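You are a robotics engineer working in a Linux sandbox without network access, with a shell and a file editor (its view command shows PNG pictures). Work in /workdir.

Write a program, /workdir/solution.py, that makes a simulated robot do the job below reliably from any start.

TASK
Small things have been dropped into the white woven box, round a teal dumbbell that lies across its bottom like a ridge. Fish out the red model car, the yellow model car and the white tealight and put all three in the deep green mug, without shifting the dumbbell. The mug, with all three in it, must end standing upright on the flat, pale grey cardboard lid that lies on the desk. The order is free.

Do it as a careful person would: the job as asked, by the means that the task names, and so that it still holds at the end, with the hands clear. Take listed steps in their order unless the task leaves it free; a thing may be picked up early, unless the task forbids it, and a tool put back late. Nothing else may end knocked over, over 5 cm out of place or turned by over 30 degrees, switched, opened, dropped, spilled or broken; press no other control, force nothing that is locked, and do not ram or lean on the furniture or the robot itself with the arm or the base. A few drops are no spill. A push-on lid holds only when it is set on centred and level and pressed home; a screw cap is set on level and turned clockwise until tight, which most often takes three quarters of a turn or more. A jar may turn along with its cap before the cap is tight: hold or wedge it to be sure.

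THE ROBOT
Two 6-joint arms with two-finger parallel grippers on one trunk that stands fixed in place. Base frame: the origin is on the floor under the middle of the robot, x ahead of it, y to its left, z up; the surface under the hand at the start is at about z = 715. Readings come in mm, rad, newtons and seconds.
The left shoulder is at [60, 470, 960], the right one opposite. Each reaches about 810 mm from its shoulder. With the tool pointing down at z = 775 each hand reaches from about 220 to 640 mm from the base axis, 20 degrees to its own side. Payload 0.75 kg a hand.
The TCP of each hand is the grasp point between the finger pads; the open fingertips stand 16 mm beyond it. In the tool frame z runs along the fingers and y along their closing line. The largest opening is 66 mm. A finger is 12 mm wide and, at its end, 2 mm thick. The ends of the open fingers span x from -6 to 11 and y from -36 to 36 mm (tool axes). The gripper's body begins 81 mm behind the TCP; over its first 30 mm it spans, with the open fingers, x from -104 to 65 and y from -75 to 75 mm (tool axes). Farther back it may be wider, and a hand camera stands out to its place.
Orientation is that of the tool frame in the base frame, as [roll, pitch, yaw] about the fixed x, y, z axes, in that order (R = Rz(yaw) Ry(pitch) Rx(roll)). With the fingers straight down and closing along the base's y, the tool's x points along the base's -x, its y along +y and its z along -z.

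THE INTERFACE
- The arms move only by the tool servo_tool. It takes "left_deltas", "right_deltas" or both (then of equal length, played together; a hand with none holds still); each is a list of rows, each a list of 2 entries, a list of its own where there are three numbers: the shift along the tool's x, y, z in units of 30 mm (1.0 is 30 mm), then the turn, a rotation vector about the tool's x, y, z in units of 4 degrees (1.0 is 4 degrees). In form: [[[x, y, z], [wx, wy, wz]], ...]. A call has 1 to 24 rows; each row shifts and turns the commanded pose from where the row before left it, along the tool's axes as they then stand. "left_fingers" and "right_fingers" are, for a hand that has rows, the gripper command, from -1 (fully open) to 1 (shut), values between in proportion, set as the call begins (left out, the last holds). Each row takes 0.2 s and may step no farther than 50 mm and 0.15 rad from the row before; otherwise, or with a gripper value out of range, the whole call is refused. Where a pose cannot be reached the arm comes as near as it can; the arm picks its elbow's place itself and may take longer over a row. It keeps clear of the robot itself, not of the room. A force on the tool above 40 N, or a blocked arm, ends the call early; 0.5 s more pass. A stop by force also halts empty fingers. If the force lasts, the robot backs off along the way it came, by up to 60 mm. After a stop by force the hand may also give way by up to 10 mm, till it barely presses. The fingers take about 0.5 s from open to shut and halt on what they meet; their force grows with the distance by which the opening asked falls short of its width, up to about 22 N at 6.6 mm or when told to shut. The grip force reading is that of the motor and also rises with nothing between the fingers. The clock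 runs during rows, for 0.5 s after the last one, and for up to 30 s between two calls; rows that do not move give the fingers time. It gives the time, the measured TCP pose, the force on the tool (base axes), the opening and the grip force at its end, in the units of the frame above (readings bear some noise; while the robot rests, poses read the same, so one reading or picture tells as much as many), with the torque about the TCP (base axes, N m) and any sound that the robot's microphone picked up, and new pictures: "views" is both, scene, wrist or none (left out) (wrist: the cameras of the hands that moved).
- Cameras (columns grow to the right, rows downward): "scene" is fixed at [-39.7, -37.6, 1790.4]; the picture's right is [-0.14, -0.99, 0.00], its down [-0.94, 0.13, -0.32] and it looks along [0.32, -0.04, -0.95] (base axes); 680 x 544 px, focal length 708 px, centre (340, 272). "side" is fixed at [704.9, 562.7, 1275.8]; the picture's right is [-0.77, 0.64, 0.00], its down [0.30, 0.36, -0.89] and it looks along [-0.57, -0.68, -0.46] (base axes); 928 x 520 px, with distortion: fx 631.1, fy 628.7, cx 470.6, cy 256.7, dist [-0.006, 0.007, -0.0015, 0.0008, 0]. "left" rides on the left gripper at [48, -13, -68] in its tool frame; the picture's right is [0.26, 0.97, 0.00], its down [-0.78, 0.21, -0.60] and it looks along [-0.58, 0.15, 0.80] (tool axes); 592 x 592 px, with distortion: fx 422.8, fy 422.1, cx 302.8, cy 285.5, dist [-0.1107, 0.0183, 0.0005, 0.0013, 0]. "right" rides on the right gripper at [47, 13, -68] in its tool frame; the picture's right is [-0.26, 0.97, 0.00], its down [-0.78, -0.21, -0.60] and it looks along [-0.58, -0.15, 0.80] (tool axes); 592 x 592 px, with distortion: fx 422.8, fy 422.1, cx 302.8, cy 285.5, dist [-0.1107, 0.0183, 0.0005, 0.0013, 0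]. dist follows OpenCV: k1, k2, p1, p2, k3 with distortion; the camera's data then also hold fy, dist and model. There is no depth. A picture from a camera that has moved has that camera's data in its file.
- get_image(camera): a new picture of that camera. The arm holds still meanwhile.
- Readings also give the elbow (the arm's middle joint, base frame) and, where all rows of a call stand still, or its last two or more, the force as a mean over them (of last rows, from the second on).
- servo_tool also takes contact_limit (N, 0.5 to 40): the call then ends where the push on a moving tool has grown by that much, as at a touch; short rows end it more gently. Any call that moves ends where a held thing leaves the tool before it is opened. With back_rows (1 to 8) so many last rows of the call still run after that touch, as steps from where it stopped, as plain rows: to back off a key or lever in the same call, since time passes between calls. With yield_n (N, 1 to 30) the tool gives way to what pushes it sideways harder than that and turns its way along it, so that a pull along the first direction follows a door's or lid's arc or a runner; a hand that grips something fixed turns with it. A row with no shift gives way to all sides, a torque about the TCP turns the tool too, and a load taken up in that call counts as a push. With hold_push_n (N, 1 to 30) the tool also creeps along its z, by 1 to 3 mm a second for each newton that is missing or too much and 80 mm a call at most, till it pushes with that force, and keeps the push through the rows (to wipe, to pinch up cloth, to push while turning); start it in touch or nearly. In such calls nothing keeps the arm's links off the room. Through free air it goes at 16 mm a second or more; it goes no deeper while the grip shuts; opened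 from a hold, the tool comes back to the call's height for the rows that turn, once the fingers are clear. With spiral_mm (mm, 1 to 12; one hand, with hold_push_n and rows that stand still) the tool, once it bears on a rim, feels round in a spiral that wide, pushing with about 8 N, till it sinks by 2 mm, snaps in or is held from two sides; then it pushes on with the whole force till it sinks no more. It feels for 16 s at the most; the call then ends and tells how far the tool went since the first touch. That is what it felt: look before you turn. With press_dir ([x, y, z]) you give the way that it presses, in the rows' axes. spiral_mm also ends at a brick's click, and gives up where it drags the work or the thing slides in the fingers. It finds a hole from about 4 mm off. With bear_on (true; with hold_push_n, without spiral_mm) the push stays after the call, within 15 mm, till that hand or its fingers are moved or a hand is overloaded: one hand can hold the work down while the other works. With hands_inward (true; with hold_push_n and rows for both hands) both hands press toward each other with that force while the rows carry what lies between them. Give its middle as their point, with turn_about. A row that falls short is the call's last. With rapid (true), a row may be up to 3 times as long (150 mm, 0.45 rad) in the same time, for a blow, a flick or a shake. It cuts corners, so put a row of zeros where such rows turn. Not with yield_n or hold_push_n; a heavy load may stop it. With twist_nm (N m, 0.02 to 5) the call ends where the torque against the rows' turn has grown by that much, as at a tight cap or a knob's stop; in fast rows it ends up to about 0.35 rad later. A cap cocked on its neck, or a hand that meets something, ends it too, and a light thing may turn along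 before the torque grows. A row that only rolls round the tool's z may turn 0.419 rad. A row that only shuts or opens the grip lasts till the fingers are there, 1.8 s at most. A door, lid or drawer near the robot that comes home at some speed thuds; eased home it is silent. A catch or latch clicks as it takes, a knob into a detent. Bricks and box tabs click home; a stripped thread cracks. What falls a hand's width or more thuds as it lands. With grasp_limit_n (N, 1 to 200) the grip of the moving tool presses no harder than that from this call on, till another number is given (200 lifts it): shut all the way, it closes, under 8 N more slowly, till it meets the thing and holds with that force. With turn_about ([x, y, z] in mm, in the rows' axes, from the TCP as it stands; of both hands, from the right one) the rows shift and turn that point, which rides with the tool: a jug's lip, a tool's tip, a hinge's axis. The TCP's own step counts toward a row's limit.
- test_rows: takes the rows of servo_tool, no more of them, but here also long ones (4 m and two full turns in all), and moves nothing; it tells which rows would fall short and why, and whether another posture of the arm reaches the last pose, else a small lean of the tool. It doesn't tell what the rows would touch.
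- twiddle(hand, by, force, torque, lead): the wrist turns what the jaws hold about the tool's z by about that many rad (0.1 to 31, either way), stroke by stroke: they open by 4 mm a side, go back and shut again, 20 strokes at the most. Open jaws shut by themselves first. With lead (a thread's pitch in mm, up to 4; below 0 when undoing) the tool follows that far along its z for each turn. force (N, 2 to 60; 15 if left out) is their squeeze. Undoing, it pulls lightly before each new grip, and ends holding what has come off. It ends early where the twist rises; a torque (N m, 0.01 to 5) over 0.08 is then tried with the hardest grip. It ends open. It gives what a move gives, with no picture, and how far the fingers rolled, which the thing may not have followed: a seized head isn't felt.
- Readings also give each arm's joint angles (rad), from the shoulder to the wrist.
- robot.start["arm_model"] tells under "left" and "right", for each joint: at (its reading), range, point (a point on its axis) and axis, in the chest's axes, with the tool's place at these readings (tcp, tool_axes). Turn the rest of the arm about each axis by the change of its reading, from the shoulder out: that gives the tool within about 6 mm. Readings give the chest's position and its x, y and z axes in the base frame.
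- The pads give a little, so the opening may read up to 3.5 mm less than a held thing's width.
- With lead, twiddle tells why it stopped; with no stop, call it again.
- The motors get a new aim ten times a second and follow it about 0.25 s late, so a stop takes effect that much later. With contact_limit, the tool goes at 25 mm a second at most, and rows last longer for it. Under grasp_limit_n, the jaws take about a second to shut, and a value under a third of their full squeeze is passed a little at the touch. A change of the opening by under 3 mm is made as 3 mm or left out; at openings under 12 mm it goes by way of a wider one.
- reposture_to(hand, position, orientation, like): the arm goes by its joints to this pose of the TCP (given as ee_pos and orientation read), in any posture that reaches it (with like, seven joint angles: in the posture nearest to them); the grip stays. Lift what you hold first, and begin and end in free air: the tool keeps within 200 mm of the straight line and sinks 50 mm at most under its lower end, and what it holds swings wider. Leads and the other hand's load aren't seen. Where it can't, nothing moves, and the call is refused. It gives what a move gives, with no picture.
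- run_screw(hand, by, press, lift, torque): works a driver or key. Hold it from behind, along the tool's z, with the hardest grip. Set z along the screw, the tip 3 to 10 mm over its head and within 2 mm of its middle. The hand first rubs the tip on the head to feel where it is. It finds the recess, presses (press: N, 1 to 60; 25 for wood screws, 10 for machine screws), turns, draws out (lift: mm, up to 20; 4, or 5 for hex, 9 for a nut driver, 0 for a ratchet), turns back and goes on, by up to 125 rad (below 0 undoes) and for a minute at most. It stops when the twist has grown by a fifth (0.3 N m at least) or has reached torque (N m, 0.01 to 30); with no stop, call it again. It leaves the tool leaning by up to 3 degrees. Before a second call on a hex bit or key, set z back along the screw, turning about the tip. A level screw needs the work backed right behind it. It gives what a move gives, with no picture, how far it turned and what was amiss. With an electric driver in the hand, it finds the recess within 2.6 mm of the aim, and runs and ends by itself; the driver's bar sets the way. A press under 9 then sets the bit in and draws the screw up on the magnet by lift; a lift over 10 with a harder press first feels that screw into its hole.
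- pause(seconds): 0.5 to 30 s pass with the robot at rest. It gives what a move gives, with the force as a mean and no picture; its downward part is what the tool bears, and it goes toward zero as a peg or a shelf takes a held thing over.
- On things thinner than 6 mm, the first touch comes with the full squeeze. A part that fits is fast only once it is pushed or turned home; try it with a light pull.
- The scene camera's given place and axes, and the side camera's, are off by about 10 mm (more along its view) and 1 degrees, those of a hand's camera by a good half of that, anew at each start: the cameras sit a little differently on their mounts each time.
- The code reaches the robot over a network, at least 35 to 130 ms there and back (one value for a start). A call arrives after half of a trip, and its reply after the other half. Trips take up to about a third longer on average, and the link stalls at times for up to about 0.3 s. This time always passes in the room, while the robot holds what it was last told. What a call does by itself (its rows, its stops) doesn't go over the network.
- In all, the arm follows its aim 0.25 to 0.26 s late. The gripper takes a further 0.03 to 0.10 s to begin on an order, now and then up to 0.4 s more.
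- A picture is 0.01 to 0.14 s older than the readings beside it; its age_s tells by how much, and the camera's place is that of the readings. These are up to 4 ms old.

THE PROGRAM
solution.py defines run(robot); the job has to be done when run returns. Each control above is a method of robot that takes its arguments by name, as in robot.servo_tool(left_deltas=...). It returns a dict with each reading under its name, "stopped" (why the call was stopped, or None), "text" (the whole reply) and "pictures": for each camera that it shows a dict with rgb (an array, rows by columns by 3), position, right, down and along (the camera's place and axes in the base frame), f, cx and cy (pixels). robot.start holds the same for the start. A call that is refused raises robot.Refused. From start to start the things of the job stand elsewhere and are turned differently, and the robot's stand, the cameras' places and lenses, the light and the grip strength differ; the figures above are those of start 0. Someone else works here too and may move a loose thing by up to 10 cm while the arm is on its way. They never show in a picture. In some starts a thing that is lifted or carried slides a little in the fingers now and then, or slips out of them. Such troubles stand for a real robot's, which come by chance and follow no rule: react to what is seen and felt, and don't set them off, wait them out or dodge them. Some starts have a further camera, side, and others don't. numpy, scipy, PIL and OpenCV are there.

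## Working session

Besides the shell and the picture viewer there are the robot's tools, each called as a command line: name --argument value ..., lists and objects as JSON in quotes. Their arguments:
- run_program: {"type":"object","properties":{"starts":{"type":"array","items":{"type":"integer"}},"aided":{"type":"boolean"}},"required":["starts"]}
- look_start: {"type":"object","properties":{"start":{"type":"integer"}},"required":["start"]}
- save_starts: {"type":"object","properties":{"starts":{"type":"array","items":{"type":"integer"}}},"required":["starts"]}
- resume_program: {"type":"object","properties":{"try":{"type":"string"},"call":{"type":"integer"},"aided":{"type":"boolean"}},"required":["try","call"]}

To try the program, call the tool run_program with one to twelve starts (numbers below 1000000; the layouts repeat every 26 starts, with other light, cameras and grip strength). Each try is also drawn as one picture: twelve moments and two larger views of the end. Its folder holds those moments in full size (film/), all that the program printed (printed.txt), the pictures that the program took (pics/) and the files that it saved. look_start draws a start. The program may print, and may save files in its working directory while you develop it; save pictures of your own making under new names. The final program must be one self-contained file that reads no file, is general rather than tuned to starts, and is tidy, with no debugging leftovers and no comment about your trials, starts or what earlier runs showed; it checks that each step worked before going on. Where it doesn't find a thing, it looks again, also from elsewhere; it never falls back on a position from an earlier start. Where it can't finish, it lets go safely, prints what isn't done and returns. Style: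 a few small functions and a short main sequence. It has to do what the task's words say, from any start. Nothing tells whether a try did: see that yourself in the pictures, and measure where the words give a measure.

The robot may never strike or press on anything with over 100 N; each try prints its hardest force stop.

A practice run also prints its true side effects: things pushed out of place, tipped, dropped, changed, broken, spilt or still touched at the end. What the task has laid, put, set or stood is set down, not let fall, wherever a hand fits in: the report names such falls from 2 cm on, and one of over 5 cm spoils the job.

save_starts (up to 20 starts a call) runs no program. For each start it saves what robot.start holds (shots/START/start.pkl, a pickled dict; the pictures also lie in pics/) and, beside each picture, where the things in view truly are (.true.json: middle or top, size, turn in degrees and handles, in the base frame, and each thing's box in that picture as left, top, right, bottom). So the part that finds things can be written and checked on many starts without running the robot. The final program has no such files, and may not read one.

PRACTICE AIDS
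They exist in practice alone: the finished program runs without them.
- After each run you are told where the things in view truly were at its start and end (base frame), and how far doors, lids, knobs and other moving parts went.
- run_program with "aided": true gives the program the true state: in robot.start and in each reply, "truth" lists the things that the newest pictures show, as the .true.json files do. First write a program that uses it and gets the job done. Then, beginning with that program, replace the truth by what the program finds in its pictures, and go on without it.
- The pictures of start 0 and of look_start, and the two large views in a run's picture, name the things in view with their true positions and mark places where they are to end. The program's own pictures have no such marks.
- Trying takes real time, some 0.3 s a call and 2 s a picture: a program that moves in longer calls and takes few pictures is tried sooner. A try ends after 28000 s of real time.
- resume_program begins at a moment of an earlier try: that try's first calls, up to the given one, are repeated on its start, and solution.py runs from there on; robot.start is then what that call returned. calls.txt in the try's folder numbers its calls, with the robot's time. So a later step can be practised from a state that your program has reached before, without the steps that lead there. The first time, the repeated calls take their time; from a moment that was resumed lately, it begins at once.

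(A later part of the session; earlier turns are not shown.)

run_program --starts '[181,1001,2002,3003,4004,5005,6006,7007,8019,9020]'

```text
start 181: the program ran to its end; ended at 447 s after 259 calls; force stops 0; side effects: none; picture: runs/022_start181/film.png
truly, at the start (base frame, mm): model car middle [380.0, 180.0, 738.0], turned -90.0 degrees; mug middle [364.0, -153.0, 762.0], turned -106.0 degrees; model car middle [340.0, 20.0, 738.0], turned -90.0 degrees; tealight middle [420.0, 20.0, 731.0], turned -90.0 degrees; box lid middle [373.0, -405.0, 721.0], turned -15.0 degrees; dumbbell middle [380.0, 100.0, 756.0], turned 0.0 degrees; woven box middle [380.0, 100.0, 782.0], turned -90.0 degrees; model car rear wheels middle [340.0, 39.0, 729.0], turned to -0.0 degrees (shut 0.0, open 360.0); model car front wheels middle [340.0, 1.0, 729.0], turned to -0.0 degrees (shut 0.0, open 360.0); model car front wheels middle [380.0, 161.0, 729.0], turned to -0.0 degrees (shut 0.0, open 360.0); model car rear wheels middle [380.0, 199.0, 729.0], turned to -0.0 degrees (shut 0.0, open 360.0); start key middle [557.0, -145.0, 751.0], slid to -0.0 (shut 0.0, open 2.0); timer dial middle [574.0, -66.0, 759.0], turned to 0.0 degrees (shut 0.0, open 270.0); massage ball middle [610.0, 90.0, 752.0], turned -90.0 degrees; massage ball middle [610.0, 170.0, 752.0], turned -90.0 degrees; stretch timer middle [570.0, -100.0, 733.0], turned -90.0 degrees
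truly, at the end (base frame, mm): model car middle [370.0, -402.0, 794.0], turned 137.0 degrees; mug middle [374.0, -424.0, 775.0], turned -95.0 degrees; model car middle [375.0, -407.0, 763.0], turned 164.0 degrees; tealight middle [372.0, -416.0, 743.0], turned -85.0 degrees; box lid middle [373.0, -405.0, 721.0], turned -15.0 degrees; dumbbell middle [380.0, 99.0, 756.0], turned 0.0 degrees; model car front wheels middle [363.0, -395.0, 813.0], turned to 42.7 degrees (shut 0.0, open 360.0); model car rear wheels middle [385.0, -416.0, 790.0], turned to -7.1 degrees (shut 0.0, open 360.0); model car front wheels middle [357.0, -402.0, 772.0], turned to -355.9 degrees (shut 0.0, open 360.0); model car rear wheels middle [394.0, -412.0, 772.0], turned to -646.6 degrees (shut 0.0, open 360.0); woven box middle [380.0, 100.0, 782.0], turned -90.0 degrees; left pedal middle [670.0, -688.0, 896.0], turned to -0.0 degrees (shut 0.0, open 360.0)
truly, parts that move: model car rear wheels turns from 0 (shut) to 360 (open) degrees: -0 at the start, -0 to -0 on the way, 0 at the end; model car front wheels turns from 0 (shut) to 360 (open) degrees: -0 at the start, -0 to -0 on the way, 0 at the end; model car front wheels turns from 0 (shut) to 360 (open) degrees: -0 at the start, -5.9 to -0 on the way, -5.8 at the end; model car rear wheels turns from 0 (shut) to 360 (open) degrees: -0 at the start, -6 to -0 on the way, -6 at the end; start key slides from 0 (shut) to 2 (open) mm: -0 at the start, -0 to -0 on the way, -0 at the end; timer dial turns from 0 (shut) to 270 (open) degrees: 0 at the start, 0 to 0 on the way, 0 at the end; model car rear wheels turns from 0 (shut) to 360 (open) degrees: -0 at the start, -6 to -0 on the way, -1 at the end; model car front wheels turns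 from 0 (shut) to 360 (open) degrees: -0 at the start, -0 to -0 on the way, -0 at the end

start 1001: the program ran to its end; ended at 456 s after 257 calls; force stops 0; side effects: none; picture: runs/022_start1001/film.png
truly, at the start (base frame, mm): model car middle [380.0, 230.0, 738.0], turned -90.0 degrees; mug middle [308.0, -104.0, 762.0], turned -94.0 degrees; model car middle [340.0, 70.0, 738.0], turned -90.0 degrees; tealight middle [420.0, 70.0, 731.0], turned -90.0 degrees; box lid middle [362.0, -370.0, 721.0], turned -102.0 degrees; dumbbell middle [380.0, 150.0, 756.0], turned 0.0 degrees; woven box middle [380.0, 150.0, 782.0], turned -90.0 degrees; model car rear wheels middle [340.0, 89.0, 729.0], turned to -0.0 degrees (shut 0.0, open 360.0); model car front wheels middle [340.0, 51.0, 729.0], turned to -0.0 degrees (shut 0.0, open 360.0); model car front wheels middle [380.0, 211.0, 729.0], turned to -0.0 degrees (shut 0.0, open 360.0); model car rear wheels middle [380.0, 249.0, 729.0], turned to -0.0 degrees (shut 0.0, open 360.0); timer dial middle [574.0, -16.0, 759.0], turned to 0.0 degrees (shut 0.0, open 270.0); massage ball middle [610.0, 140.0, 752.0], turned -90.0 degrees; start key middle [557.0, -95.0, 751.0], slid to -0.0 (shut 0.0, open 2.0); stretch timer middle [570.0, -50.0, 733.0], turned -90.0 degrees; massage ball middle [610.0, 220.0, 752.0], turned -90.0 degrees
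truly, at the end (base frame, mm): model car middle [362.0, -369.0, 787.0], turned -43.0 degrees; mug middle [362.0, -387.0, 775.0], turned -95.0 degrees; model car middle [363.0, -368.0, 765.0], turned 111.0 degrees; tealight middle [364.0, -372.0, 743.0], turned -119.0 degrees; box lid middle [362.0, -370.0, 721.0], turned -102.0 degrees; dumbbell middle [380.0, 150.0, 756.0], turned 0.0 degrees; model car front wheels middle [376.0, -383.0, 780.0], turned to 12.3 degrees (shut 0.0, open 360.0); model car rear wheels middle [349.0, -358.0, 776.0], turned to -112.9 degrees (shut 0.0, open 360.0); model car rear wheels middle [370.0, -387.0, 758.0], turned to 9.8 degrees (shut 0.0, open 360.0); model car front wheels middle [357.0, -352.0, 754.0], turned to 51.5 degrees (shut 0.0, open 360.0); woven box middle [380.0, 150.0, 782.0], turned -90.0 degrees; left pedal middle [670.0, -638.0, 896.0], turned to -0.0 degrees (shut 0.0, open 360.0); dumbbell middle [630.0, 450.0, 741.0], turned -6.0 degrees; dumbbell middle [640.0, 350.0, 741.0], turned 5.0 degrees
truly, parts that move: model car rear wheels turns from 0 (shut) to 360 (open) degrees: -0 at the start, -0 to -0 on the way, 0 at the end; model car front wheels turns from 0 (shut) to 360 (open) degrees: -0 at the start, -0 to -0 on the way, 0 at the end; model car front wheels turns from 0 (shut) to 360 (open) degrees: -0 at the start, -0 to -0 on the way, 0 at the end; model car rear wheels turns from 0 (shut) to 360 (open) degrees: -0 at the start, -0 to -0 on the way, 0 at the end; timer dial turns from 0 (shut) to 270 (open) degrees: 0 at the start, 0 to 0 on the way, 0 at the end; start key slides from 0 (shut) to 2 (open) mm: -0 at the start, -0 to -0 on the way, -0 at the end; model car rear wheels turns from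 0 (shut) to 360 (open) degrees: -0 at the start, -0 to 9.3 on the way, 9.3 at the end; model car front wheels turns from 0 (shut) to 360 (open) degrees: -0 at the start, -6.3 to 52.4 on the way, 14.8 at the end

start 2002: the program ran to its end; ended at 357 s after 216 calls; force stops 0; side effects: none; picture: runs/022_start2002/film.png
truly, at the start (base frame, mm): model car middle [330.0, 230.0, 738.0], turned -90.0 degrees; mug middle [268.0, -151.0, 762.0], turned -110.0 degrees; model car middle [290.0, 70.0, 738.0], turned -90.0 degrees; tealight middle [370.0, 70.0, 731.0], turned -90.0 degrees; box lid middle [302.0, -384.0, 721.0], turned -11.0 degrees; dumbbell middle [330.0, 150.0, 756.0], turned 0.0 degrees; woven box middle [330.0, 150.0, 782.0], turned -90.0 degrees; model car rear wheels middle [290.0, 89.0, 729.0], turned to -0.0 degrees (shut 0.0, open 360.0); model car front wheels middle [290.0, 51.0, 729.0], turned to -0.0 degrees (shut 0.0, open 360.0); model car front wheels middle [330.0, 211.0, 729.0], turned to -0.0 degrees (shut 0.0, open 360.0); timer dial middle [525.0, -15.0, 759.0], turned to 0.0 degrees (shut 0.0, open 270.0); model car rear wheels middle [330.0, 249.0, 729.0], turned to -0.0 degrees (shut 0.0, open 360.0); massage ball middle [560.0, 140.0, 752.0], turned -90.0 degrees; stretch timer middle [520.0, -50.0, 733.0], turned -90.0 degrees; start key middle [507.0, -95.0, 751.0], slid to -0.0 (shut 0.0, open 2.0); massage ball middle [560.0, 220.0, 752.0], turned -90.0 degrees
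truly, at the end (base frame, mm): model car middle [307.0, -383.0, 790.0], turned -51.0 degrees; mug middle [305.0, -401.0, 775.0], turned -102.0 degrees; model car middle [306.0, -383.0, 764.0], turned 129.0 degrees; tealight middle [322.0, -389.0, 743.0], turned -90.0 degrees; box lid middle [302.0, -384.0, 721.0], turned -11.0 degrees; dumbbell middle [330.0, 150.0, 756.0], turned 0.0 degrees; model car front wheels middle [320.0, -399.0, 787.0], turned to 2.4 degrees (shut 0.0, open 360.0); model car rear wheels middle [297.0, -371.0, 776.0], turned to -23.0 degrees (shut 0.0, open 360.0); model car rear wheels middle [320.0, -399.0, 763.0], turned to 72.5 degrees (shut 0.0, open 360.0); model car front wheels middle [298.0, -371.0, 749.0], turned to 178.0 degrees (shut 0.0, open 360.0); left pedal middle [620.0, -638.0, 896.0], turned to -0.0 degrees (shut 0.0, open 360.0); dumbbell middle [580.0, 450.0, 741.0], turned -6.0 degrees; woven box middle [330.0, 150.0, 782.0], turned -90.0 degrees; dumbbell middle [590.0, 350.0, 741.0], turned 5.0 degrees; face cloth middle [611.0, -371.0, 718.0], its own corners [[456.0, -213.0, 718.0], [453.0, -515.0, 718.0], [757.0, -523.0, 718.0], [759.0, -221.0, 718.0]], 100% lying open; massage ball middle [560.0, 220.0, 752.0], turned -90.0 degrees
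truly, parts that move: model car rear wheels turns from 0 (shut) to 360 (open) degrees: -0 at the start, -0 to -0 on the way, 0 at the end; model car front wheels turns from 0 (shut) to 360 (open) degrees: -0 at the start, -0 to -0 on the way, 0 at the end; model car front wheels turns from 0 (shut) to 360 (open) degrees: -0 at the start, -0 to -0 on the way, 0 at the end; timer dial turns from 0 (shut) to 270 (open) degrees: 0 at the start, 0 to 0 on the way, 0 at the end; model car rear wheels turns from 0 (shut) to 360 (open) degrees: -0 at the start, -0 to -0 on the way, 0 at the end; start key slides from 0 (shut) to 2 (open) mm: -0 at the start, -0 to -0 on the way, -0 at the end; model car rear wheels turns from 0 (shut) to 360 (open) degrees: -0 at the start, -0 to 72.6 on the way, 72.5 at the end; model car front wheels turns from 0 (shut) to 360 (open) degrees: -0 at the start, -0 to 177.9 on the way, 3.9 at the end

start 3003: the program ran to its end; ended at 382 s after 218 calls; force stops 0; side effects: none; picture: runs/022_start3003/film.png
truly, at the start (base frame, mm): model car middle [380.0, 230.0, 738.0], turned -90.0 degrees; mug middle [308.0, -104.0, 762.0], turned -94.0 degrees; model car middle [340.0, 70.0, 738.0], turned -90.0 degrees; tealight middle [420.0, 70.0, 731.0], turned -90.0 degrees; box lid middle [362.0, -370.0, 721.0], turned -102.0 degrees; dumbbell middle [380.0, 150.0, 756.0], turned 0.0 degrees; woven box middle [380.0, 150.0, 782.0], turned -90.0 degrees; model car rear wheels middle [340.0, 89.0, 729.0], turned to -0.0 degrees (shut 0.0, open 360.0); model car front wheels middle [340.0, 51.0, 729.0], turned to -0.0 degrees (shut 0.0, open 360.0); model car front wheels middle [380.0, 211.0, 729.0], turned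 to -0.0 degrees (shut 0.0, open 360.0); model car rear wheels middle [380.0, 249.0, 729.0], turned to -0.0 degrees (shut 0.0, open 360.0); timer dial middle [574.0, -16.0, 759.0], turned to 0.0 degrees (shut 0.0, open 270.0); massage ball middle [610.0, 140.0, 752.0], turned -90.0 degrees; stretch timer middle [570.0, -50.0, 733.0], turned -90.0 degrees; start key middle [557.0, -95.0, 751.0], slid to -0.0 (shut 0.0, open 2.0); massage ball middle [610.0, 220.0, 752.0], turned -90.0 degrees
truly, at the end (base frame, mm): model car middle [377.0, -376.0, 783.0], turned -25.0 degrees; mug middle [363.0, -385.0, 775.0], turned -93.0 degrees; model car middle [348.0, -363.0, 783.0], turned -12.0 degrees; tealight middle [361.0, -370.0, 743.0], turned -97.0 degrees; box lid middle [362.0, -370.0, 721.0], turned -102.0 degrees; dumbbell middle [380.0, 150.0, 756.0], turned 0.0 degrees; model car front wheels middle [368.0, -375.0, 802.0], turned to -91.3 degrees (shut 0.0, open 360.0); model car rear wheels middle [357.0, -364.0, 802.0], turned to -75.2 degrees (shut 0.0, open 360.0); model car rear wheels middle [368.0, -375.0, 764.0], turned to -71.5 degrees (shut 0.0, open 360.0); model car front wheels middle [357.0, -364.0, 764.0], turned to -113.9 degrees (shut 0.0, open 360.0); woven box middle [380.0, 150.0, 782.0], turned -90.0 degrees; left pedal middle [670.0, -638.0, 896.0], turned to -0.0 degrees (shut 0.0, open 360.0); dumbbell middle [640.0, 350.0, 741.0], turned 5.0 degrees
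truly, parts that move: model car rear wheels turns from 0 (shut) to 360 (open) degrees: -0 at the start, -0 to -0 on the way, 0 at the end; model car front wheels turns from 0 (shut) to 360 (open) degrees: -0 at the start, -0 to -0 on the way, 0 at the end; model car front wheels turns from 0 (shut) to 360 (open) degrees: -0 at the start, -0 to -0 on the way, -0 at the end; model car rear wheels turns from 0 (shut) to 360 (open) degrees: -0 at the start, -0 to -0 on the way, -0 at the end; timer dial turns from 0 (shut) to 270 (open) degrees: 0 at the start, 0 to 0 on the way, 0 at the end; start key slides from 0 (shut) to 2 (open) mm: -0 at the start, -0 to -0 on the way, -0 at the end; model car rear wheels turns from 0 (shut) to 360 (open) degrees: -0 at the start, -75.3 to 2.4 on the way, -75.3 at the end; model car front wheels turns from 0 (shut) to 360 (open) degrees: -0 at the start, -91 to -0 on the way, -91 at the end

start 4004: the program ran to its end; ended at 404 s after 250 calls; force stops 0; side effects: none; picture: runs/022_start4004/film.png
truly, at the start (base frame, mm): model car middle [330.0, 230.0, 738.0], turned -90.0 degrees; mug middle [268.0, -151.0, 762.0], turned -110.0 degrees; model car middle [290.0, 70.0, 738.0], turned -90.0 degrees; tealight middle [370.0, 70.0, 731.0], turned -90.0 degrees; box lid middle [302.0, -384.0, 721.0], turned -11.0 degrees; dumbbell middle [330.0, 150.0, 756.0], turned 0.0 degrees; woven box middle [330.0, 150.0, 782.0], turned -90.0 degrees; model car rear wheels middle [290.0, 89.0, 729.0], turned to -0.0 degrees (shut 0.0, open 360.0); model car front wheels middle [290.0, 51.0, 729.0], turned to -0.0 degrees (shut 0.0, open 360.0); model car front wheels middle [330.0, 211.0, 729.0], turned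 to -0.0 degrees (shut 0.0, open 360.0); model car rear wheels middle [330.0, 249.0, 729.0], turned to -0.0 degrees (shut 0.0, open 360.0); timer dial middle [524.0, -16.0, 759.0], turned to 0.0 degrees (shut 0.0, open 270.0); massage ball middle [560.0, 140.0, 752.0], turned -90.0 degrees; massage ball middle [560.0, 220.0, 752.0], turned -90.0 degrees; start key middle [507.0, -95.0, 751.0], slid to -0.0 (shut 0.0, open 2.0); ball tray middle [560.0, 180.0, 730.0], turned -90.0 degrees
truly, at the end (base frame, mm): model car middle [306.0, -382.0, 791.0], turned -64.0 degrees; mug middle [300.0, -400.0, 775.0], turned -110.0 degrees; model car middle [305.0, -383.0, 766.0], turned 119.0 degrees; tealight middle [313.0, -390.0, 743.0], turned -166.0 degrees; box lid middle [302.0, -384.0, 721.0], turned -11.0 degrees; dumbbell middle [330.0, 150.0, 756.0], turned 0.0 degrees; model car front wheels middle [315.0, -401.0, 787.0], turned to 2.9 degrees (shut 0.0, open 360.0); model car rear wheels middle [299.0, -368.0, 777.0], turned to -63.1 degrees (shut 0.0, open 360.0); model car rear wheels middle [316.0, -400.0, 762.0], turned to 236.6 degrees (shut 0.0, open 360.0); model car front wheels middle [299.0, -368.0, 752.0], turned to 547.0 degrees (shut 0.0, open 360.0); left pedal middle [620.0, -638.0, 896.0], turned to -0.0 degrees (shut 0.0, open 360.0); woven box middle [330.0, 150.0, 782.0], turned -90.0 degrees; dumbbell middle [590.0, 350.0, 741.0], turned 5.0 degrees; face cloth middle [611.0, -371.0, 718.0], its own corners [[456.0, -213.0, 718.0], [453.0, -515.0, 718.0], [757.0, -523.0, 718.0], [759.0, -221.0, 718.0]], 100% lying open; massage ball middle [560.0, 220.0, 752.0], turned -90.0 degrees
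truly, parts that move: model car rear wheels turns from 0 (shut) to 360 (open) degrees: -0 at the start, -0 to -0 on the way, 0 at the end; model car front wheels turns from 0 (shut) to 360 (open) degrees: -0 at the start, -0 to -0 on the way, 0 at the end; model car front wheels turns from 0 (shut) to 360 (open) degrees: -0 at the start, -0 to -0 on the way, 0 at the end; model car rear wheels turns from 0 (shut) to 360 (open) degrees: -0 at the start, -0 to -0 on the way, 0 at the end; timer dial turns from 0 (shut) to 270 (open) degrees: 0 at the start, 0 to 0 on the way, 0 at the end; start key slides from 0 (shut) to 2 (open) mm: -0 at the start, -0 to -0 on the way, -0 at the end; model car rear wheels turns from 0 (shut) to 360 (open) degrees: -0 at the start, -0 to 236.7 on the way, 5 at the end; model car front wheels turns from 0 (shut) to 360 (open) degrees: -0 at the start, -0 to 0.5 on the way, 0.5 at the end

start 5005: the program ran to its end; ended at 356 s after 208 calls; force stops 0; side effects: none; picture: runs/022_start5005/film.png
truly, at the start (base frame, mm): model car middle [380.0, 230.0, 738.0], turned -90.0 degrees; mug middle [308.0, -104.0, 762.0], turned -94.0 degrees; model car middle [340.0, 70.0, 738.0], turned -90.0 degrees; tealight middle [420.0, 70.0, 731.0], turned -90.0 degrees; box lid middle [362.0, -370.0, 721.0], turned -102.0 degrees; dumbbell middle [380.0, 150.0, 756.0], turned 0.0 degrees; woven box middle [380.0, 150.0, 782.0], turned -90.0 degrees; model car rear wheels middle [340.0, 89.0, 729.0], turned to -0.0 degrees (shut 0.0, open 360.0); model car front wheels middle [340.0, 51.0, 729.0], turned to -0.0 degrees (shut 0.0, open 360.0); model car front wheels middle [380.0, 211.0, 729.0], turned to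 -0.0 degrees (shut 0.0, open 360.0); start key middle [557.0, -95.0, 751.0], slid to -0.0 (shut 0.0, open 2.0); model car rear wheels middle [380.0, 249.0, 729.0], turned to -0.0 degrees (shut 0.0, open 360.0); timer dial middle [574.0, -16.0, 759.0], turned to 0.0 degrees (shut 0.0, open 270.0); stretch timer middle [570.0, -50.0, 733.0], turned -90.0 degrees; massage ball middle [610.0, 140.0, 752.0], turned -90.0 degrees; massage ball middle [610.0, 220.0, 752.0], turned -90.0 degrees
truly, at the end (base frame, mm): model car middle [364.0, -368.0, 788.0], turned -19.0 degrees; mug middle [361.0, -386.0, 775.0], turned -96.0 degrees; model car middle [364.0, -368.0, 764.0], turned 135.0 degrees; tealight middle [363.0, -359.0, 743.0], turned -90.0 degrees; box lid middle [362.0, -370.0, 721.0], turned -102.0 degrees; dumbbell middle [380.0, 150.0, 756.0], turned 0.0 degrees; model car rear wheels middle [346.0, -362.0, 778.0], turned to -86.3 degrees (shut 0.0, open 360.0); model car front wheels middle [382.0, -374.0, 779.0], turned to 12.1 degrees (shut 0.0, open 360.0); model car rear wheels middle [376.0, -381.0, 753.0], turned to -2.0 degrees (shut 0.0, open 360.0); woven box middle [380.0, 150.0, 782.0], turned -90.0 degrees; left pedal middle [670.0, -638.0, 896.0], turned to -0.0 degrees (shut 0.0, open 360.0); dumbbell middle [630.0, 450.0, 741.0], turned -6.0 degrees; dumbbell middle [640.0, 350.0, 741.0], turned 5.0 degrees
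truly, parts that move: model car rear wheels turns from 0 (shut) to 360 (open) degrees: -0 at the start, -0 to -0 on the way, 0 at the end; model car front wheels turns from 0 (shut) to 360 (open) degrees: -0 at the start, -0 to -0 on the way, 0 at the end; model car front wheels turns from 0 (shut) to 360 (open) degrees: -0 at the start, -0 to -0 on the way, 0 at the end; start key slides from 0 (shut) to 2 (open) mm: -0 at the start, -0 to -0 on the way, -0 at the end; model car rear wheels turns from 0 (shut) to 360 (open) degrees: -0 at the start, -0 to -0 on the way, 0 at the end; timer dial turns from 0 (shut) to 270 (open) degrees: 0 at the start, 0 to 0 on the way, 0 at the end; model car rear wheels turns from 0 (shut) to 360 (open) degrees: -0 at the start, -86.3 to 5.7 on the way, -86.3 at the end; model car front wheels turns from 0 (shut) to 360 (open) degrees: -0 at the start, -0 to 12.1 on the way, 12.1 at the end

start 6006: the program ran to its end; ended at 369 s after 212 calls; force stops 0; side effects: none; picture: runs/022_start6006/film.png
truly, at the start (base frame, mm): model car middle [330.0, 230.0, 738.0], turned -90.0 degrees; mug middle [268.0, -151.0, 762.0], turned -110.0 degrees; model car middle [290.0, 70.0, 738.0], turned -90.0 degrees; tealight middle [370.0, 70.0, 731.0], turned -90.0 degrees; box lid middle [302.0, -384.0, 721.0], turned -11.0 degrees; dumbbell middle [330.0, 150.0, 756.0], turned 0.0 degrees; woven box middle [330.0, 150.0, 782.0], turned -90.0 degrees; model car rear wheels middle [290.0, 89.0, 729.0], turned to -0.0 degrees (shut 0.0, open 360.0); model car front wheels middle [290.0, 51.0, 729.0], turned to -0.0 degrees (shut 0.0, open 360.0); model car front wheels middle [330.0, 211.0, 729.0], turned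 to -0.0 degrees (shut 0.0, open 360.0); model car rear wheels middle [330.0, 249.0, 729.0], turned to -0.0 degrees (shut 0.0, open 360.0); timer dial middle [524.0, -16.0, 759.0], turned to 0.0 degrees (shut 0.0, open 270.0); start key middle [507.0, -95.0, 751.0], slid to -0.0 (shut 0.0, open 2.0); massage ball middle [560.0, 140.0, 752.0], turned -90.0 degrees; stretch timer middle [520.0, -50.0, 733.0], turned -90.0 degrees
truly, at the end (base frame, mm): model car middle [313.0, -378.0, 791.0], turned -85.0 degrees; mug middle [298.0, -398.0, 775.0], turned -112.0 degrees; model car middle [295.0, -379.0, 768.0], turned 87.0 degrees; tealight middle [316.0, -391.0, 755.0], turned 17.0 degrees; box lid middle [302.0, -384.0, 721.0], turned -11.0 degrees; dumbbell middle [330.0, 150.0, 756.0], turned 0.0 degrees; model car front wheels middle [310.0, -398.0, 794.0], turned to -9.0 degrees (shut 0.0, open 360.0); model car rear wheels middle [307.0, -365.0, 775.0], turned to -15.9 degrees (shut 0.0, open 360.0); model car front wheels middle [302.0, -368.0, 751.0], turned to 6.2 degrees (shut 0.0, open 360.0); left pedal middle [620.0, -638.0, 896.0], turned to -0.0 degrees (shut 0.0, open 360.0); dumbbell middle [580.0, 450.0, 741.0], turned -6.0 degrees; woven box middle [330.0, 150.0, 782.0], turned -90.0 degrees; dumbbell middle [590.0, 350.0, 741.0], turned 5.0 degrees; face cloth middle [611.0, -371.0, 718.0], its own corners [[456.0, -213.0, 718.0], [453.0, -515.0, 718.0], [757.0, -523.0, 718.0], [759.0, -221.0, 718.0]], 100% lying open; massage ball middle [560.0, 220.0, 752.0], turned -90.0 degrees
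truly, parts that move: model car rear wheels turns from 0 (shut) to 360 (open) degrees: -0 at the start, -0.7 to -0 on the way, -0.7 at the end; model car front wheels turns from 0 (shut) to 360 (open) degrees: -0 at the start, -0.6 to -0 on the way, -0.6 at the end; model car front wheels turns from 0 (shut) to 360 (open) degrees: -0 at the start, -0.6 to -0 on the way, -0.6 at the end; model car rear wheels turns from 0 (shut) to 360 (open) degrees: -0 at the start, -0.6 to -0 on the way, -0.6 at the end; timer dial turns from 0 (shut) to 270 (open) degrees: 0 at the start, 0 to 0 on the way, 0 at the end; start key slides from 0 (shut) to 2 (open) mm: -0 at the start, -0 to -0 on the way, -0 at the end; model car rear wheels turns from 0 (shut) to 360 (open) degrees: -0 at the start, -15.9 to 10.5 on the way, -15.9 at the end; model car front wheels turns from 0 (shut) to 360 (open) degrees: -0 at the start, -0.6 to 2.3 on the way, 2.3 at the end

start 7007: the program ran to its end; ended at 353 s after 205 calls; force stops 0; side effects: none; picture: runs/022_start7007/film.png
truly, at the start (base frame, mm): model car middle [380.0, 230.0, 738.0], turned -90.0 degrees; mug middle [308.0, -104.0, 762.0], turned -94.0 degrees; model car middle [340.0, 70.0, 738.0], turned -90.0 degrees; tealight middle [420.0, 70.0, 731.0], turned -90.0 degrees; box lid middle [362.0, -370.0, 721.0], turned -102.0 degrees; dumbbell middle [380.0, 150.0, 756.0], turned 0.0 degrees; woven box middle [380.0, 150.0, 782.0], turned -90.0 degrees; model car rear wheels middle [340.0, 89.0, 729.0], turned to -0.0 degrees (shut 0.0, open 360.0); model car front wheels middle [340.0, 51.0, 729.0], turned to -0.0 degrees (shut 0.0, open 360.0); model car front wheels middle [380.0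, 211.0, 729.0], turned to -0.0 degrees (shut 0.0, open 360.0); model car rear wheels middle [380.0, 249.0, 729.0], turned to -0.0 degrees (shut 0.0, open 360.0); start key middle [557.0, -95.0, 751.0], slid to -0.0 (shut 0.0, open 2.0); timer dial middle [574.0, -16.0, 759.0], turned to 0.0 degrees (shut 0.0, open 270.0)
truly, at the end (base frame, mm): model car middle [365.0, -367.0, 788.0], turned -45.0 degrees; mug middle [362.0, -385.0, 775.0], turned -98.0 degrees; model car middle [364.0, -368.0, 765.0], turned 108.0 degrees; tealight middle [363.0, -364.0, 743.0], turned -112.0 degrees; box lid middle [362.0, -370.0, 721.0], turned -102.0 degrees; dumbbell middle [380.0, 150.0, 756.0], turned 0.0 degrees; model car front wheels middle [378.0, -381.0, 779.0], turned to 0.5 degrees (shut 0.0, open 360.0); model car rear wheels middle [351.0, -354.0, 779.0], turned to -135.1 degrees (shut 0.0, open 360.0); woven box middle [380.0, 150.0, 782.0], turned -90.0 degrees; left pedal middle [670.0, -638.0, 896.0], turned to -0.0 degrees (shut 0.0, open 360.0); dumbbell middle [630.0, 450.0, 741.0], turned -6.0 degrees; dumbbell middle [640.0, 350.0, 741.0], turned 5.0 degrees
truly, parts that move: model car rear wheels turns from 0 (shut) to 360 (open) degrees: -0 at the start, -0 to -0 on the way, -0 at the end; model car front wheels turns from 0 (shut) to 360 (open) degrees: -0 at the start, -0 to -0 on the way, -0 at the end; model car front wheels turns from 0 (shut) to 360 (open) degrees: -0 at the start, -0 to -0 on the way, 0 at the end; model car rear wheels turns from 0 (shut) to 360 (open) degrees: -0 at the start, -0 to -0 on the way, 0 at the end; start key slides from 0 (shut) to 2 (open) mm: -0 at the start, -0 to -0 on the way, -0 at the end; timer dial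 turns from 0 (shut) to 270 (open) degrees: 0 at the start, 0 to 0 on the way, 0 at the end; model car rear wheels turns from 0 (shut) to 360 (open) degrees: -0 at the start, -135.1 to 0.2 on the way, -135.1 at the end; model car front wheels turns from 0 (shut) to 360 (open) degrees: -0 at the start, -0 to 0.5 on the way, 0.5 at the end

start 8019: the program ran to its end; ended at 385 s after 218 calls; force stops 0; side effects: none; picture: runs/022_start8019/film.png
truly, at the start (base frame, mm): model car middle [380.0, 180.0, 738.0], turned -90.0 degrees; mug middle [326.0, -141.0, 762.0], turned -120.0 degrees; model car middle [340.0, 20.0, 738.0], turned -90.0 degrees; tealight middle [420.0, 20.0, 731.0], turned -90.0 degrees; box lid middle [354.0, -328.0, 721.0], turned 90.0 degrees; dumbbell middle [380.0, 100.0, 756.0], turned 0.0 degrees; woven box middle [380.0, 100.0, 782.0], turned -90.0 degrees; model car rear wheels middle [340.0, 39.0, 729.0], turned to -0.0 degrees (shut 0.0, open 360.0); model car front wheels middle [340.0, 1.0, 729.0], turned to -0.0 degrees (shut 0.0, open 360.0); model car front wheels middle [380.0, 161.0, 729.0], turned to -0.0 degrees (shut 0.0, open 360.0); model car rear wheels middle [380.0, 199.0, 729.0], turned to -0.0 degrees (shut 0.0, open 360.0); timer dial middle [574.0, -66.0, 759.0], turned to 0.0 degrees (shut 0.0, open 270.0); massage ball middle [610.0, 90.0, 752.0], turned -90.0 degrees; stretch timer middle [570.0, -100.0, 733.0], turned -90.0 degrees; massage ball middle [610.0, 170.0, 752.0], turned -90.0 degrees; start key middle [557.0, -145.0, 751.0], slid to -0.0 (shut 0.0, open 2.0)
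truly, at the end (base frame, mm): model car middle [357.0, -335.0, 811.0], turned -73.0 degrees; mug middle [343.0, -341.0, 775.0], turned -122.0 degrees; model car middle [352.0, -335.0, 766.0], turned 106.0 degrees; tealight middle [344.0, -308.0, 754.0], turned -150.0 degrees; box lid middle [354.0, -328.0, 721.0], turned 90.0 degrees; dumbbell middle [380.0, 100.0, 756.0], turned 0.0 degrees; model car front wheels middle [361.0, -350.0, 824.0], turned to 58.4 degrees (shut 0.0, open 360.0); model car rear wheels middle [356.0, -334.0, 790.0], turned to 6.1 degrees (shut 0.0, open 360.0); model car front wheels middle [347.0, -317.0, 775.0], turned to 61.1 degrees (shut 0.0, open 360.0); model car rear wheels middle [354.0, -340.0, 745.0], turned to -177.3 degrees (shut 0.0, open 360.0); left pedal middle [670.0, -688.0, 896.0], turned to -0.0 degrees (shut 0.0, open 360.0); woven box middle [380.0, 100.0, 782.0], turned -90.0 degrees
truly, parts that move: model car rear wheels turns from 0 (shut) to 360 (open) degrees: -0 at the start, -0 to -0 on the way, 0 at the end; model car front wheels turns from 0 (shut) to 360 (open) degrees: -0 at the start, -0 to -0 on the way, 0 at the end; model car front wheels turns from 0 (shut) to 360 (open) degrees: -0 at the start, -0 to -0 on the way, 0 at the end; model car rear wheels turns from 0 (shut) to 360 (open) degrees: -0 at the start, -0 to -0 on the way, 0 at the end; timer dial turns from 0 (shut) to 270 (open) degrees: 0 at the start, 0 to 0 on the way, 0 at the end; start key slides from 0 (shut) to 2 (open) mm: -0 at the start, -0 to -0 on the way, -0 at the end; model car rear wheels turns from 0 (shut) to 360 (open) degrees: -0 at the start, -0 to -0 on the way, -0 at the end; model car front wheels turns from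 0 (shut) to 360 (open) degrees: -0 at the start, -0 to -0 on the way, -0 at the end

start 9020: the program ran to its end; ended at 397 s after 233 calls; force stops 0; side effects: none; picture: runs/022_start9020/film.png
truly, at the start (base frame, mm): model car middle [330.0, 230.0, 738.0], turned -90.0 degrees; mug middle [323.0, -59.0, 762.0], turned 6.0 degrees; model car middle [290.0, 70.0, 738.0], turned -90.0 degrees; tealight middle [370.0, 70.0, 731.0], turned -90.0 degrees; box lid middle [323.0, -398.0, 721.0], turned 90.0 degrees; dumbbell middle [330.0, 150.0, 756.0], turned 0.0 degrees; woven box middle [330.0, 150.0, 782.0], turned -90.0 degrees; model car rear wheels middle [290.0, 89.0, 729.0], turned to -0.0 degrees (shut 0.0, open 360.0); model car front wheels middle [290.0, 51.0, 729.0], turned to -0.0 degrees (shut 0.0, open 360.0); model car front wheels middle [330.0, 211.0, 729.0], turned to -0.0 degrees (shut 0.0, open 360.0); model car rear wheels middle [330.0, 249.0, 729.0], turned to -0.0 degrees (shut 0.0, open 360.0); start key middle [507.0, -95.0, 751.0], slid to -0.0 (shut 0.0, open 2.0); timer dial middle [525.0, -15.0, 759.0], turned to 0.0 degrees (shut 0.0, open 270.0); massage ball middle [560.0, 140.0, 752.0], turned -90.0 degrees; stretch timer middle [520.0, -50.0, 733.0], turned -90.0 degrees; massage ball middle [560.0, 220.0, 752.0], turned -90.0 degrees
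truly, at the end (base frame, mm): model car middle [326.0, -398.0, 788.0], turned 4.0 degrees; mug middle [343.0, -398.0, 775.0], turned 2.0 degrees; model car middle [326.0, -398.0, 764.0], turned -178.0 degrees; tealight middle [319.0, -397.0, 743.0], turned -110.0 degrees; box lid middle [323.0, -398.0, 721.0], turned 90.0 degrees; dumbbell middle [330.0, 150.0, 756.0], turned 0.0 degrees; model car rear wheels middle [307.0, -399.0, 779.0], turned to -224.5 degrees (shut 0.0, open 360.0); model car front wheels middle [345.0, -397.0, 779.0], turned to 41.2 degrees (shut 0.0, open 360.0); model car front wheels middle [306.0, -399.0, 758.0], turned to -138.9 degrees (shut 0.0, open 360.0); model car rear wheels middle [343.0, -398.0, 753.0], turned to 12.8 degrees (shut 0.0, open 360.0); left pedal middle [620.0, -638.0, 896.0], turned to -0.0 degrees (shut 0.0, open 360.0); dumbbell middle [580.0, 450.0, 741.0], turned -6.0 degrees; woven box middle [330.0, 150.0, 782.0], turned -90.0 degrees; dumbbell middle [590.0, 350.0, 741.0], turned 5.0 degrees; face cloth middle [611.0, -371.0, 718.0], its own corners [[456.0, -213.0, 718.0], [453.0, -515.0, 718.0], [757.0, -523.0, 718.0], [759.0, -221.0, 718.0]], 100% lying open; massage ball middle [560.0, 220.0, 752.0], turned -90.0 degrees
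truly, parts that move: model car rear wheels turns from 0 (shut) to 360 (open) degrees: -0 at the start, -0 to -0 on the way, 0 at the end; model car front wheels turns from 0 (shut) to 360 (open) degrees: -0 at the start, -0 to -0 on the way, 0 at the end; model car front wheels turns from 0 (shut) to 360 (open) degrees: -0 at the start, -0 to -0 on the way, 0 at the end; model car rear wheels turns from 0 (shut) to 360 (open) degrees: -0 at the start, -0 to -0 on the way, 0 at the end; start key slides from 0 (shut) to 2 (open) mm: -0 at the start, -0 to -0 on the way, -0 at the end; timer dial turns from 0 (shut) to 270 (open) degrees: 0 at the start, 0 to 0 on the way, 0 at the end; model car rear wheels turns from 0 (shut) to 360 (open) degrees: -0 at the start, -0 to 12.5 on the way, 12.5 at the end; model car front wheels turns from 0 (shut) to 360 (open) degrees: -0 at the start, -0 to 3.2 on the way, 3.2 at the end
```

```bash
cd /workdir && for d in runs/022_start*; do echo "== $d: $(cat $d/printed.txt)"; done; ls runs/022_start8019 runs/022_start8019/pics | head -90
```

```text
== runs/022_start1001: 
== runs/022_start181: 
== runs/022_start2002: 
== runs/022_start3003: 
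== runs/022_start4004: 
== runs/022_start5005: 
== runs/022_start6006: 
== runs/022_start7007: 
== runs/022_start8019: 
== runs/022_start9020: 
runs/022_start8019:
calls.txt
film
film.png
pics
printed.txt
solution.py

runs/022_start8019/pics:
000_left.json
000_left.png
000_right.json
000_right.png
000_scene.json
000_scene.png
000_side.json
000_side.png
006_scene.json
006_scene.png
008_right.json
008_right.png
011_right.json
011_right.png
013_right.json
013_right.png
015_right.json
015_right.png
018_right.json
018_right.png
020_right.json
020_right.png
023_right.json
023_right.png
025_right.json
025_right.png
028_right.json
028_right.png
030_right.json
030_right.png
033_right.json
033_right.png
037_left.json
037_left.png
040_left.json
040_left.png
042_left.json
042_left.png
045_left.json
045_left.png
047_left.json
047_left.png
050_left.json
050_left.png
052_left.json
052_left.png
055_left.json
055_left.png
057_left.json
057_left.png
060_left.json
060_left.png
062_left.json
062_left.png
071_left.json
071_left.png
083_left.json
083_left.png
087_left.json
087_left.png
092_left.json
092_left.png
098_left.json
098_left.png
100_left.json
100_left.png
103_left.json
103_left.png
105_left.json
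105_left.png
108_left.json
108_left.png
110_left.json
110_left.png
113_left.json
113_left.png
115_left.json
115_left.png
123_left.json
123_left.png
134_left.json
```

View /workdir/runs/022_start8019/film.png

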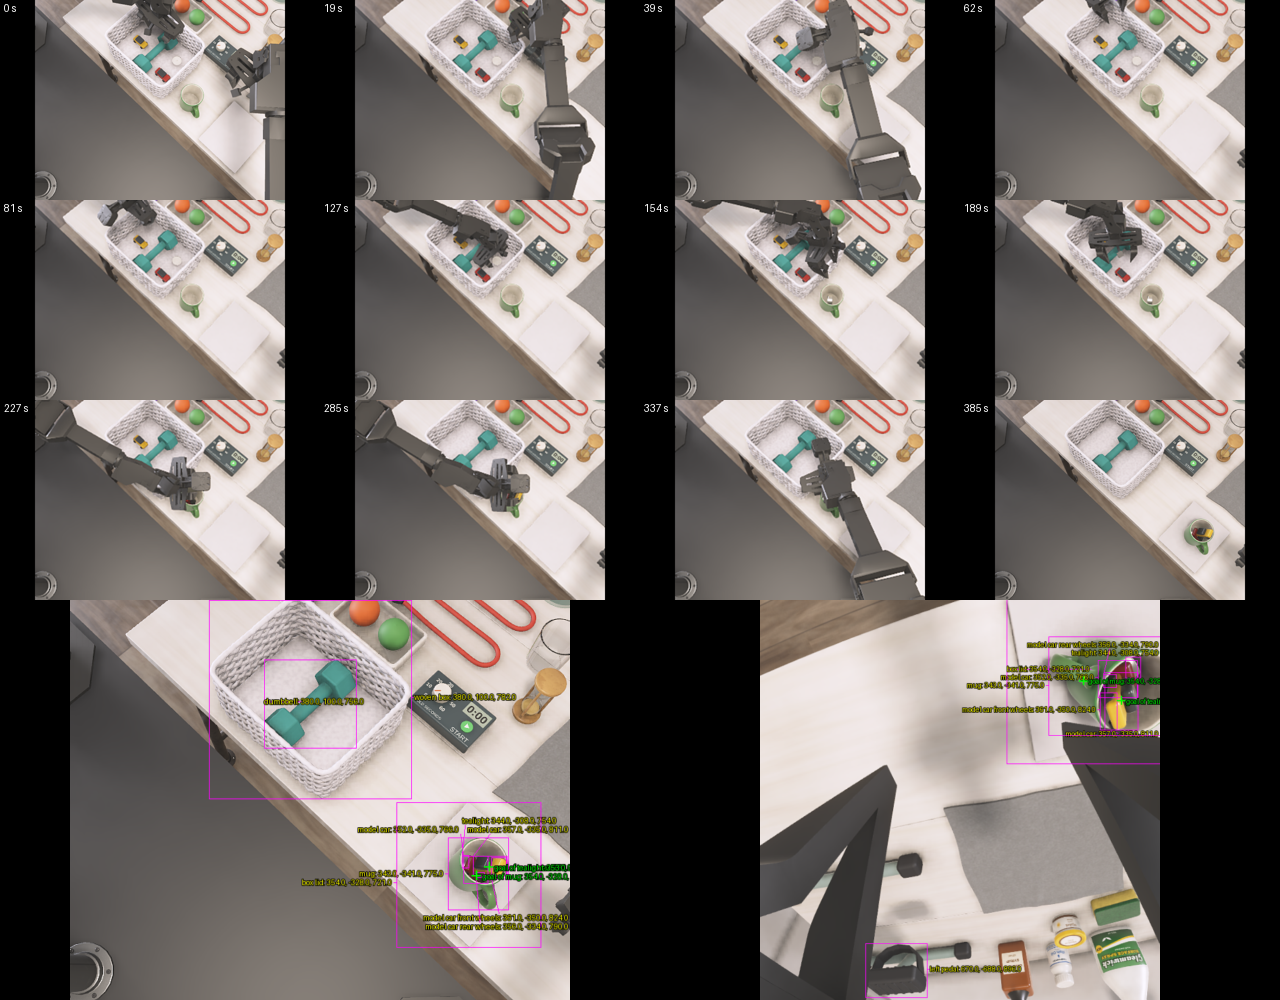

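```bash
cd /workdir && ls runs/022_start8019/pics/*.png | tail -32 | tr '\n' ' '; python - <<'E'
import glob
from PIL import Image
fs=sorted(glob.glob('runs/022_start8019/pics/*.png'))
fs=[f for f in fs if int(f.split('/')[-1][:3])>=95][-24:]
W=Image.new('RGB',(6*296,4*296))
from PIL import ImageDraw
for k,f in enumerate(fs):
    im=Image.open(f).convert('RGB').resize((296,296)); ImageDraw.Draw(im).text((4,4),f.split('/')[-1],fill=(255,0,0)); W.paste(im,(k%6*296,k//6*296))
W.save('tmp/o.png')
E
```

```text
runs/022_start8019/pics/105_left.png runs/022_start8019/pics/108_left.png runs/022_start8019/pics/110_left.png runs/022_start8019/pics/113_left.png runs/022_start8019/pics/115_left.png runs/022_start8019/pics/123_left.png runs/022_start8019/pics/134_left.png runs/022_start8019/pics/139_left.png runs/022_start8019/pics/144_left.png runs/022_start8019/pics/150_left.png runs/022_start8019/pics/152_left.png runs/022_start8019/pics/155_left.png runs/022_start8019/pics/157_left.png runs/022_start8019/pics/164_left.png runs/022_start8019/pics/172_left.png runs/022_start8019/pics/176_left.png runs/022_start8019/pics/185_left.png runs/022_start8019/pics/191_left.png runs/022_start8019/pics/193_left.png runs/022_start8019/pics/195_left.png runs/022_start8019/pics/198_left.png runs/022_start8019/pics/201_right.png runs/022_start8019/pics/203_right.png runs/022_start8019/pics/205_right.png runs/022_start8019/pics/208_right.png runs/022_start8019/pics/210_right.png runs/022_start8019/pics/212_right.png runs/022_start8019/pics/220_right.png runs/022_start8019/pics/242_right.png runs/022_start8019/pics/244_right.png runs/022_start8019/pics/247_right.png runs/022_start8019/pics/249_right.png 
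```

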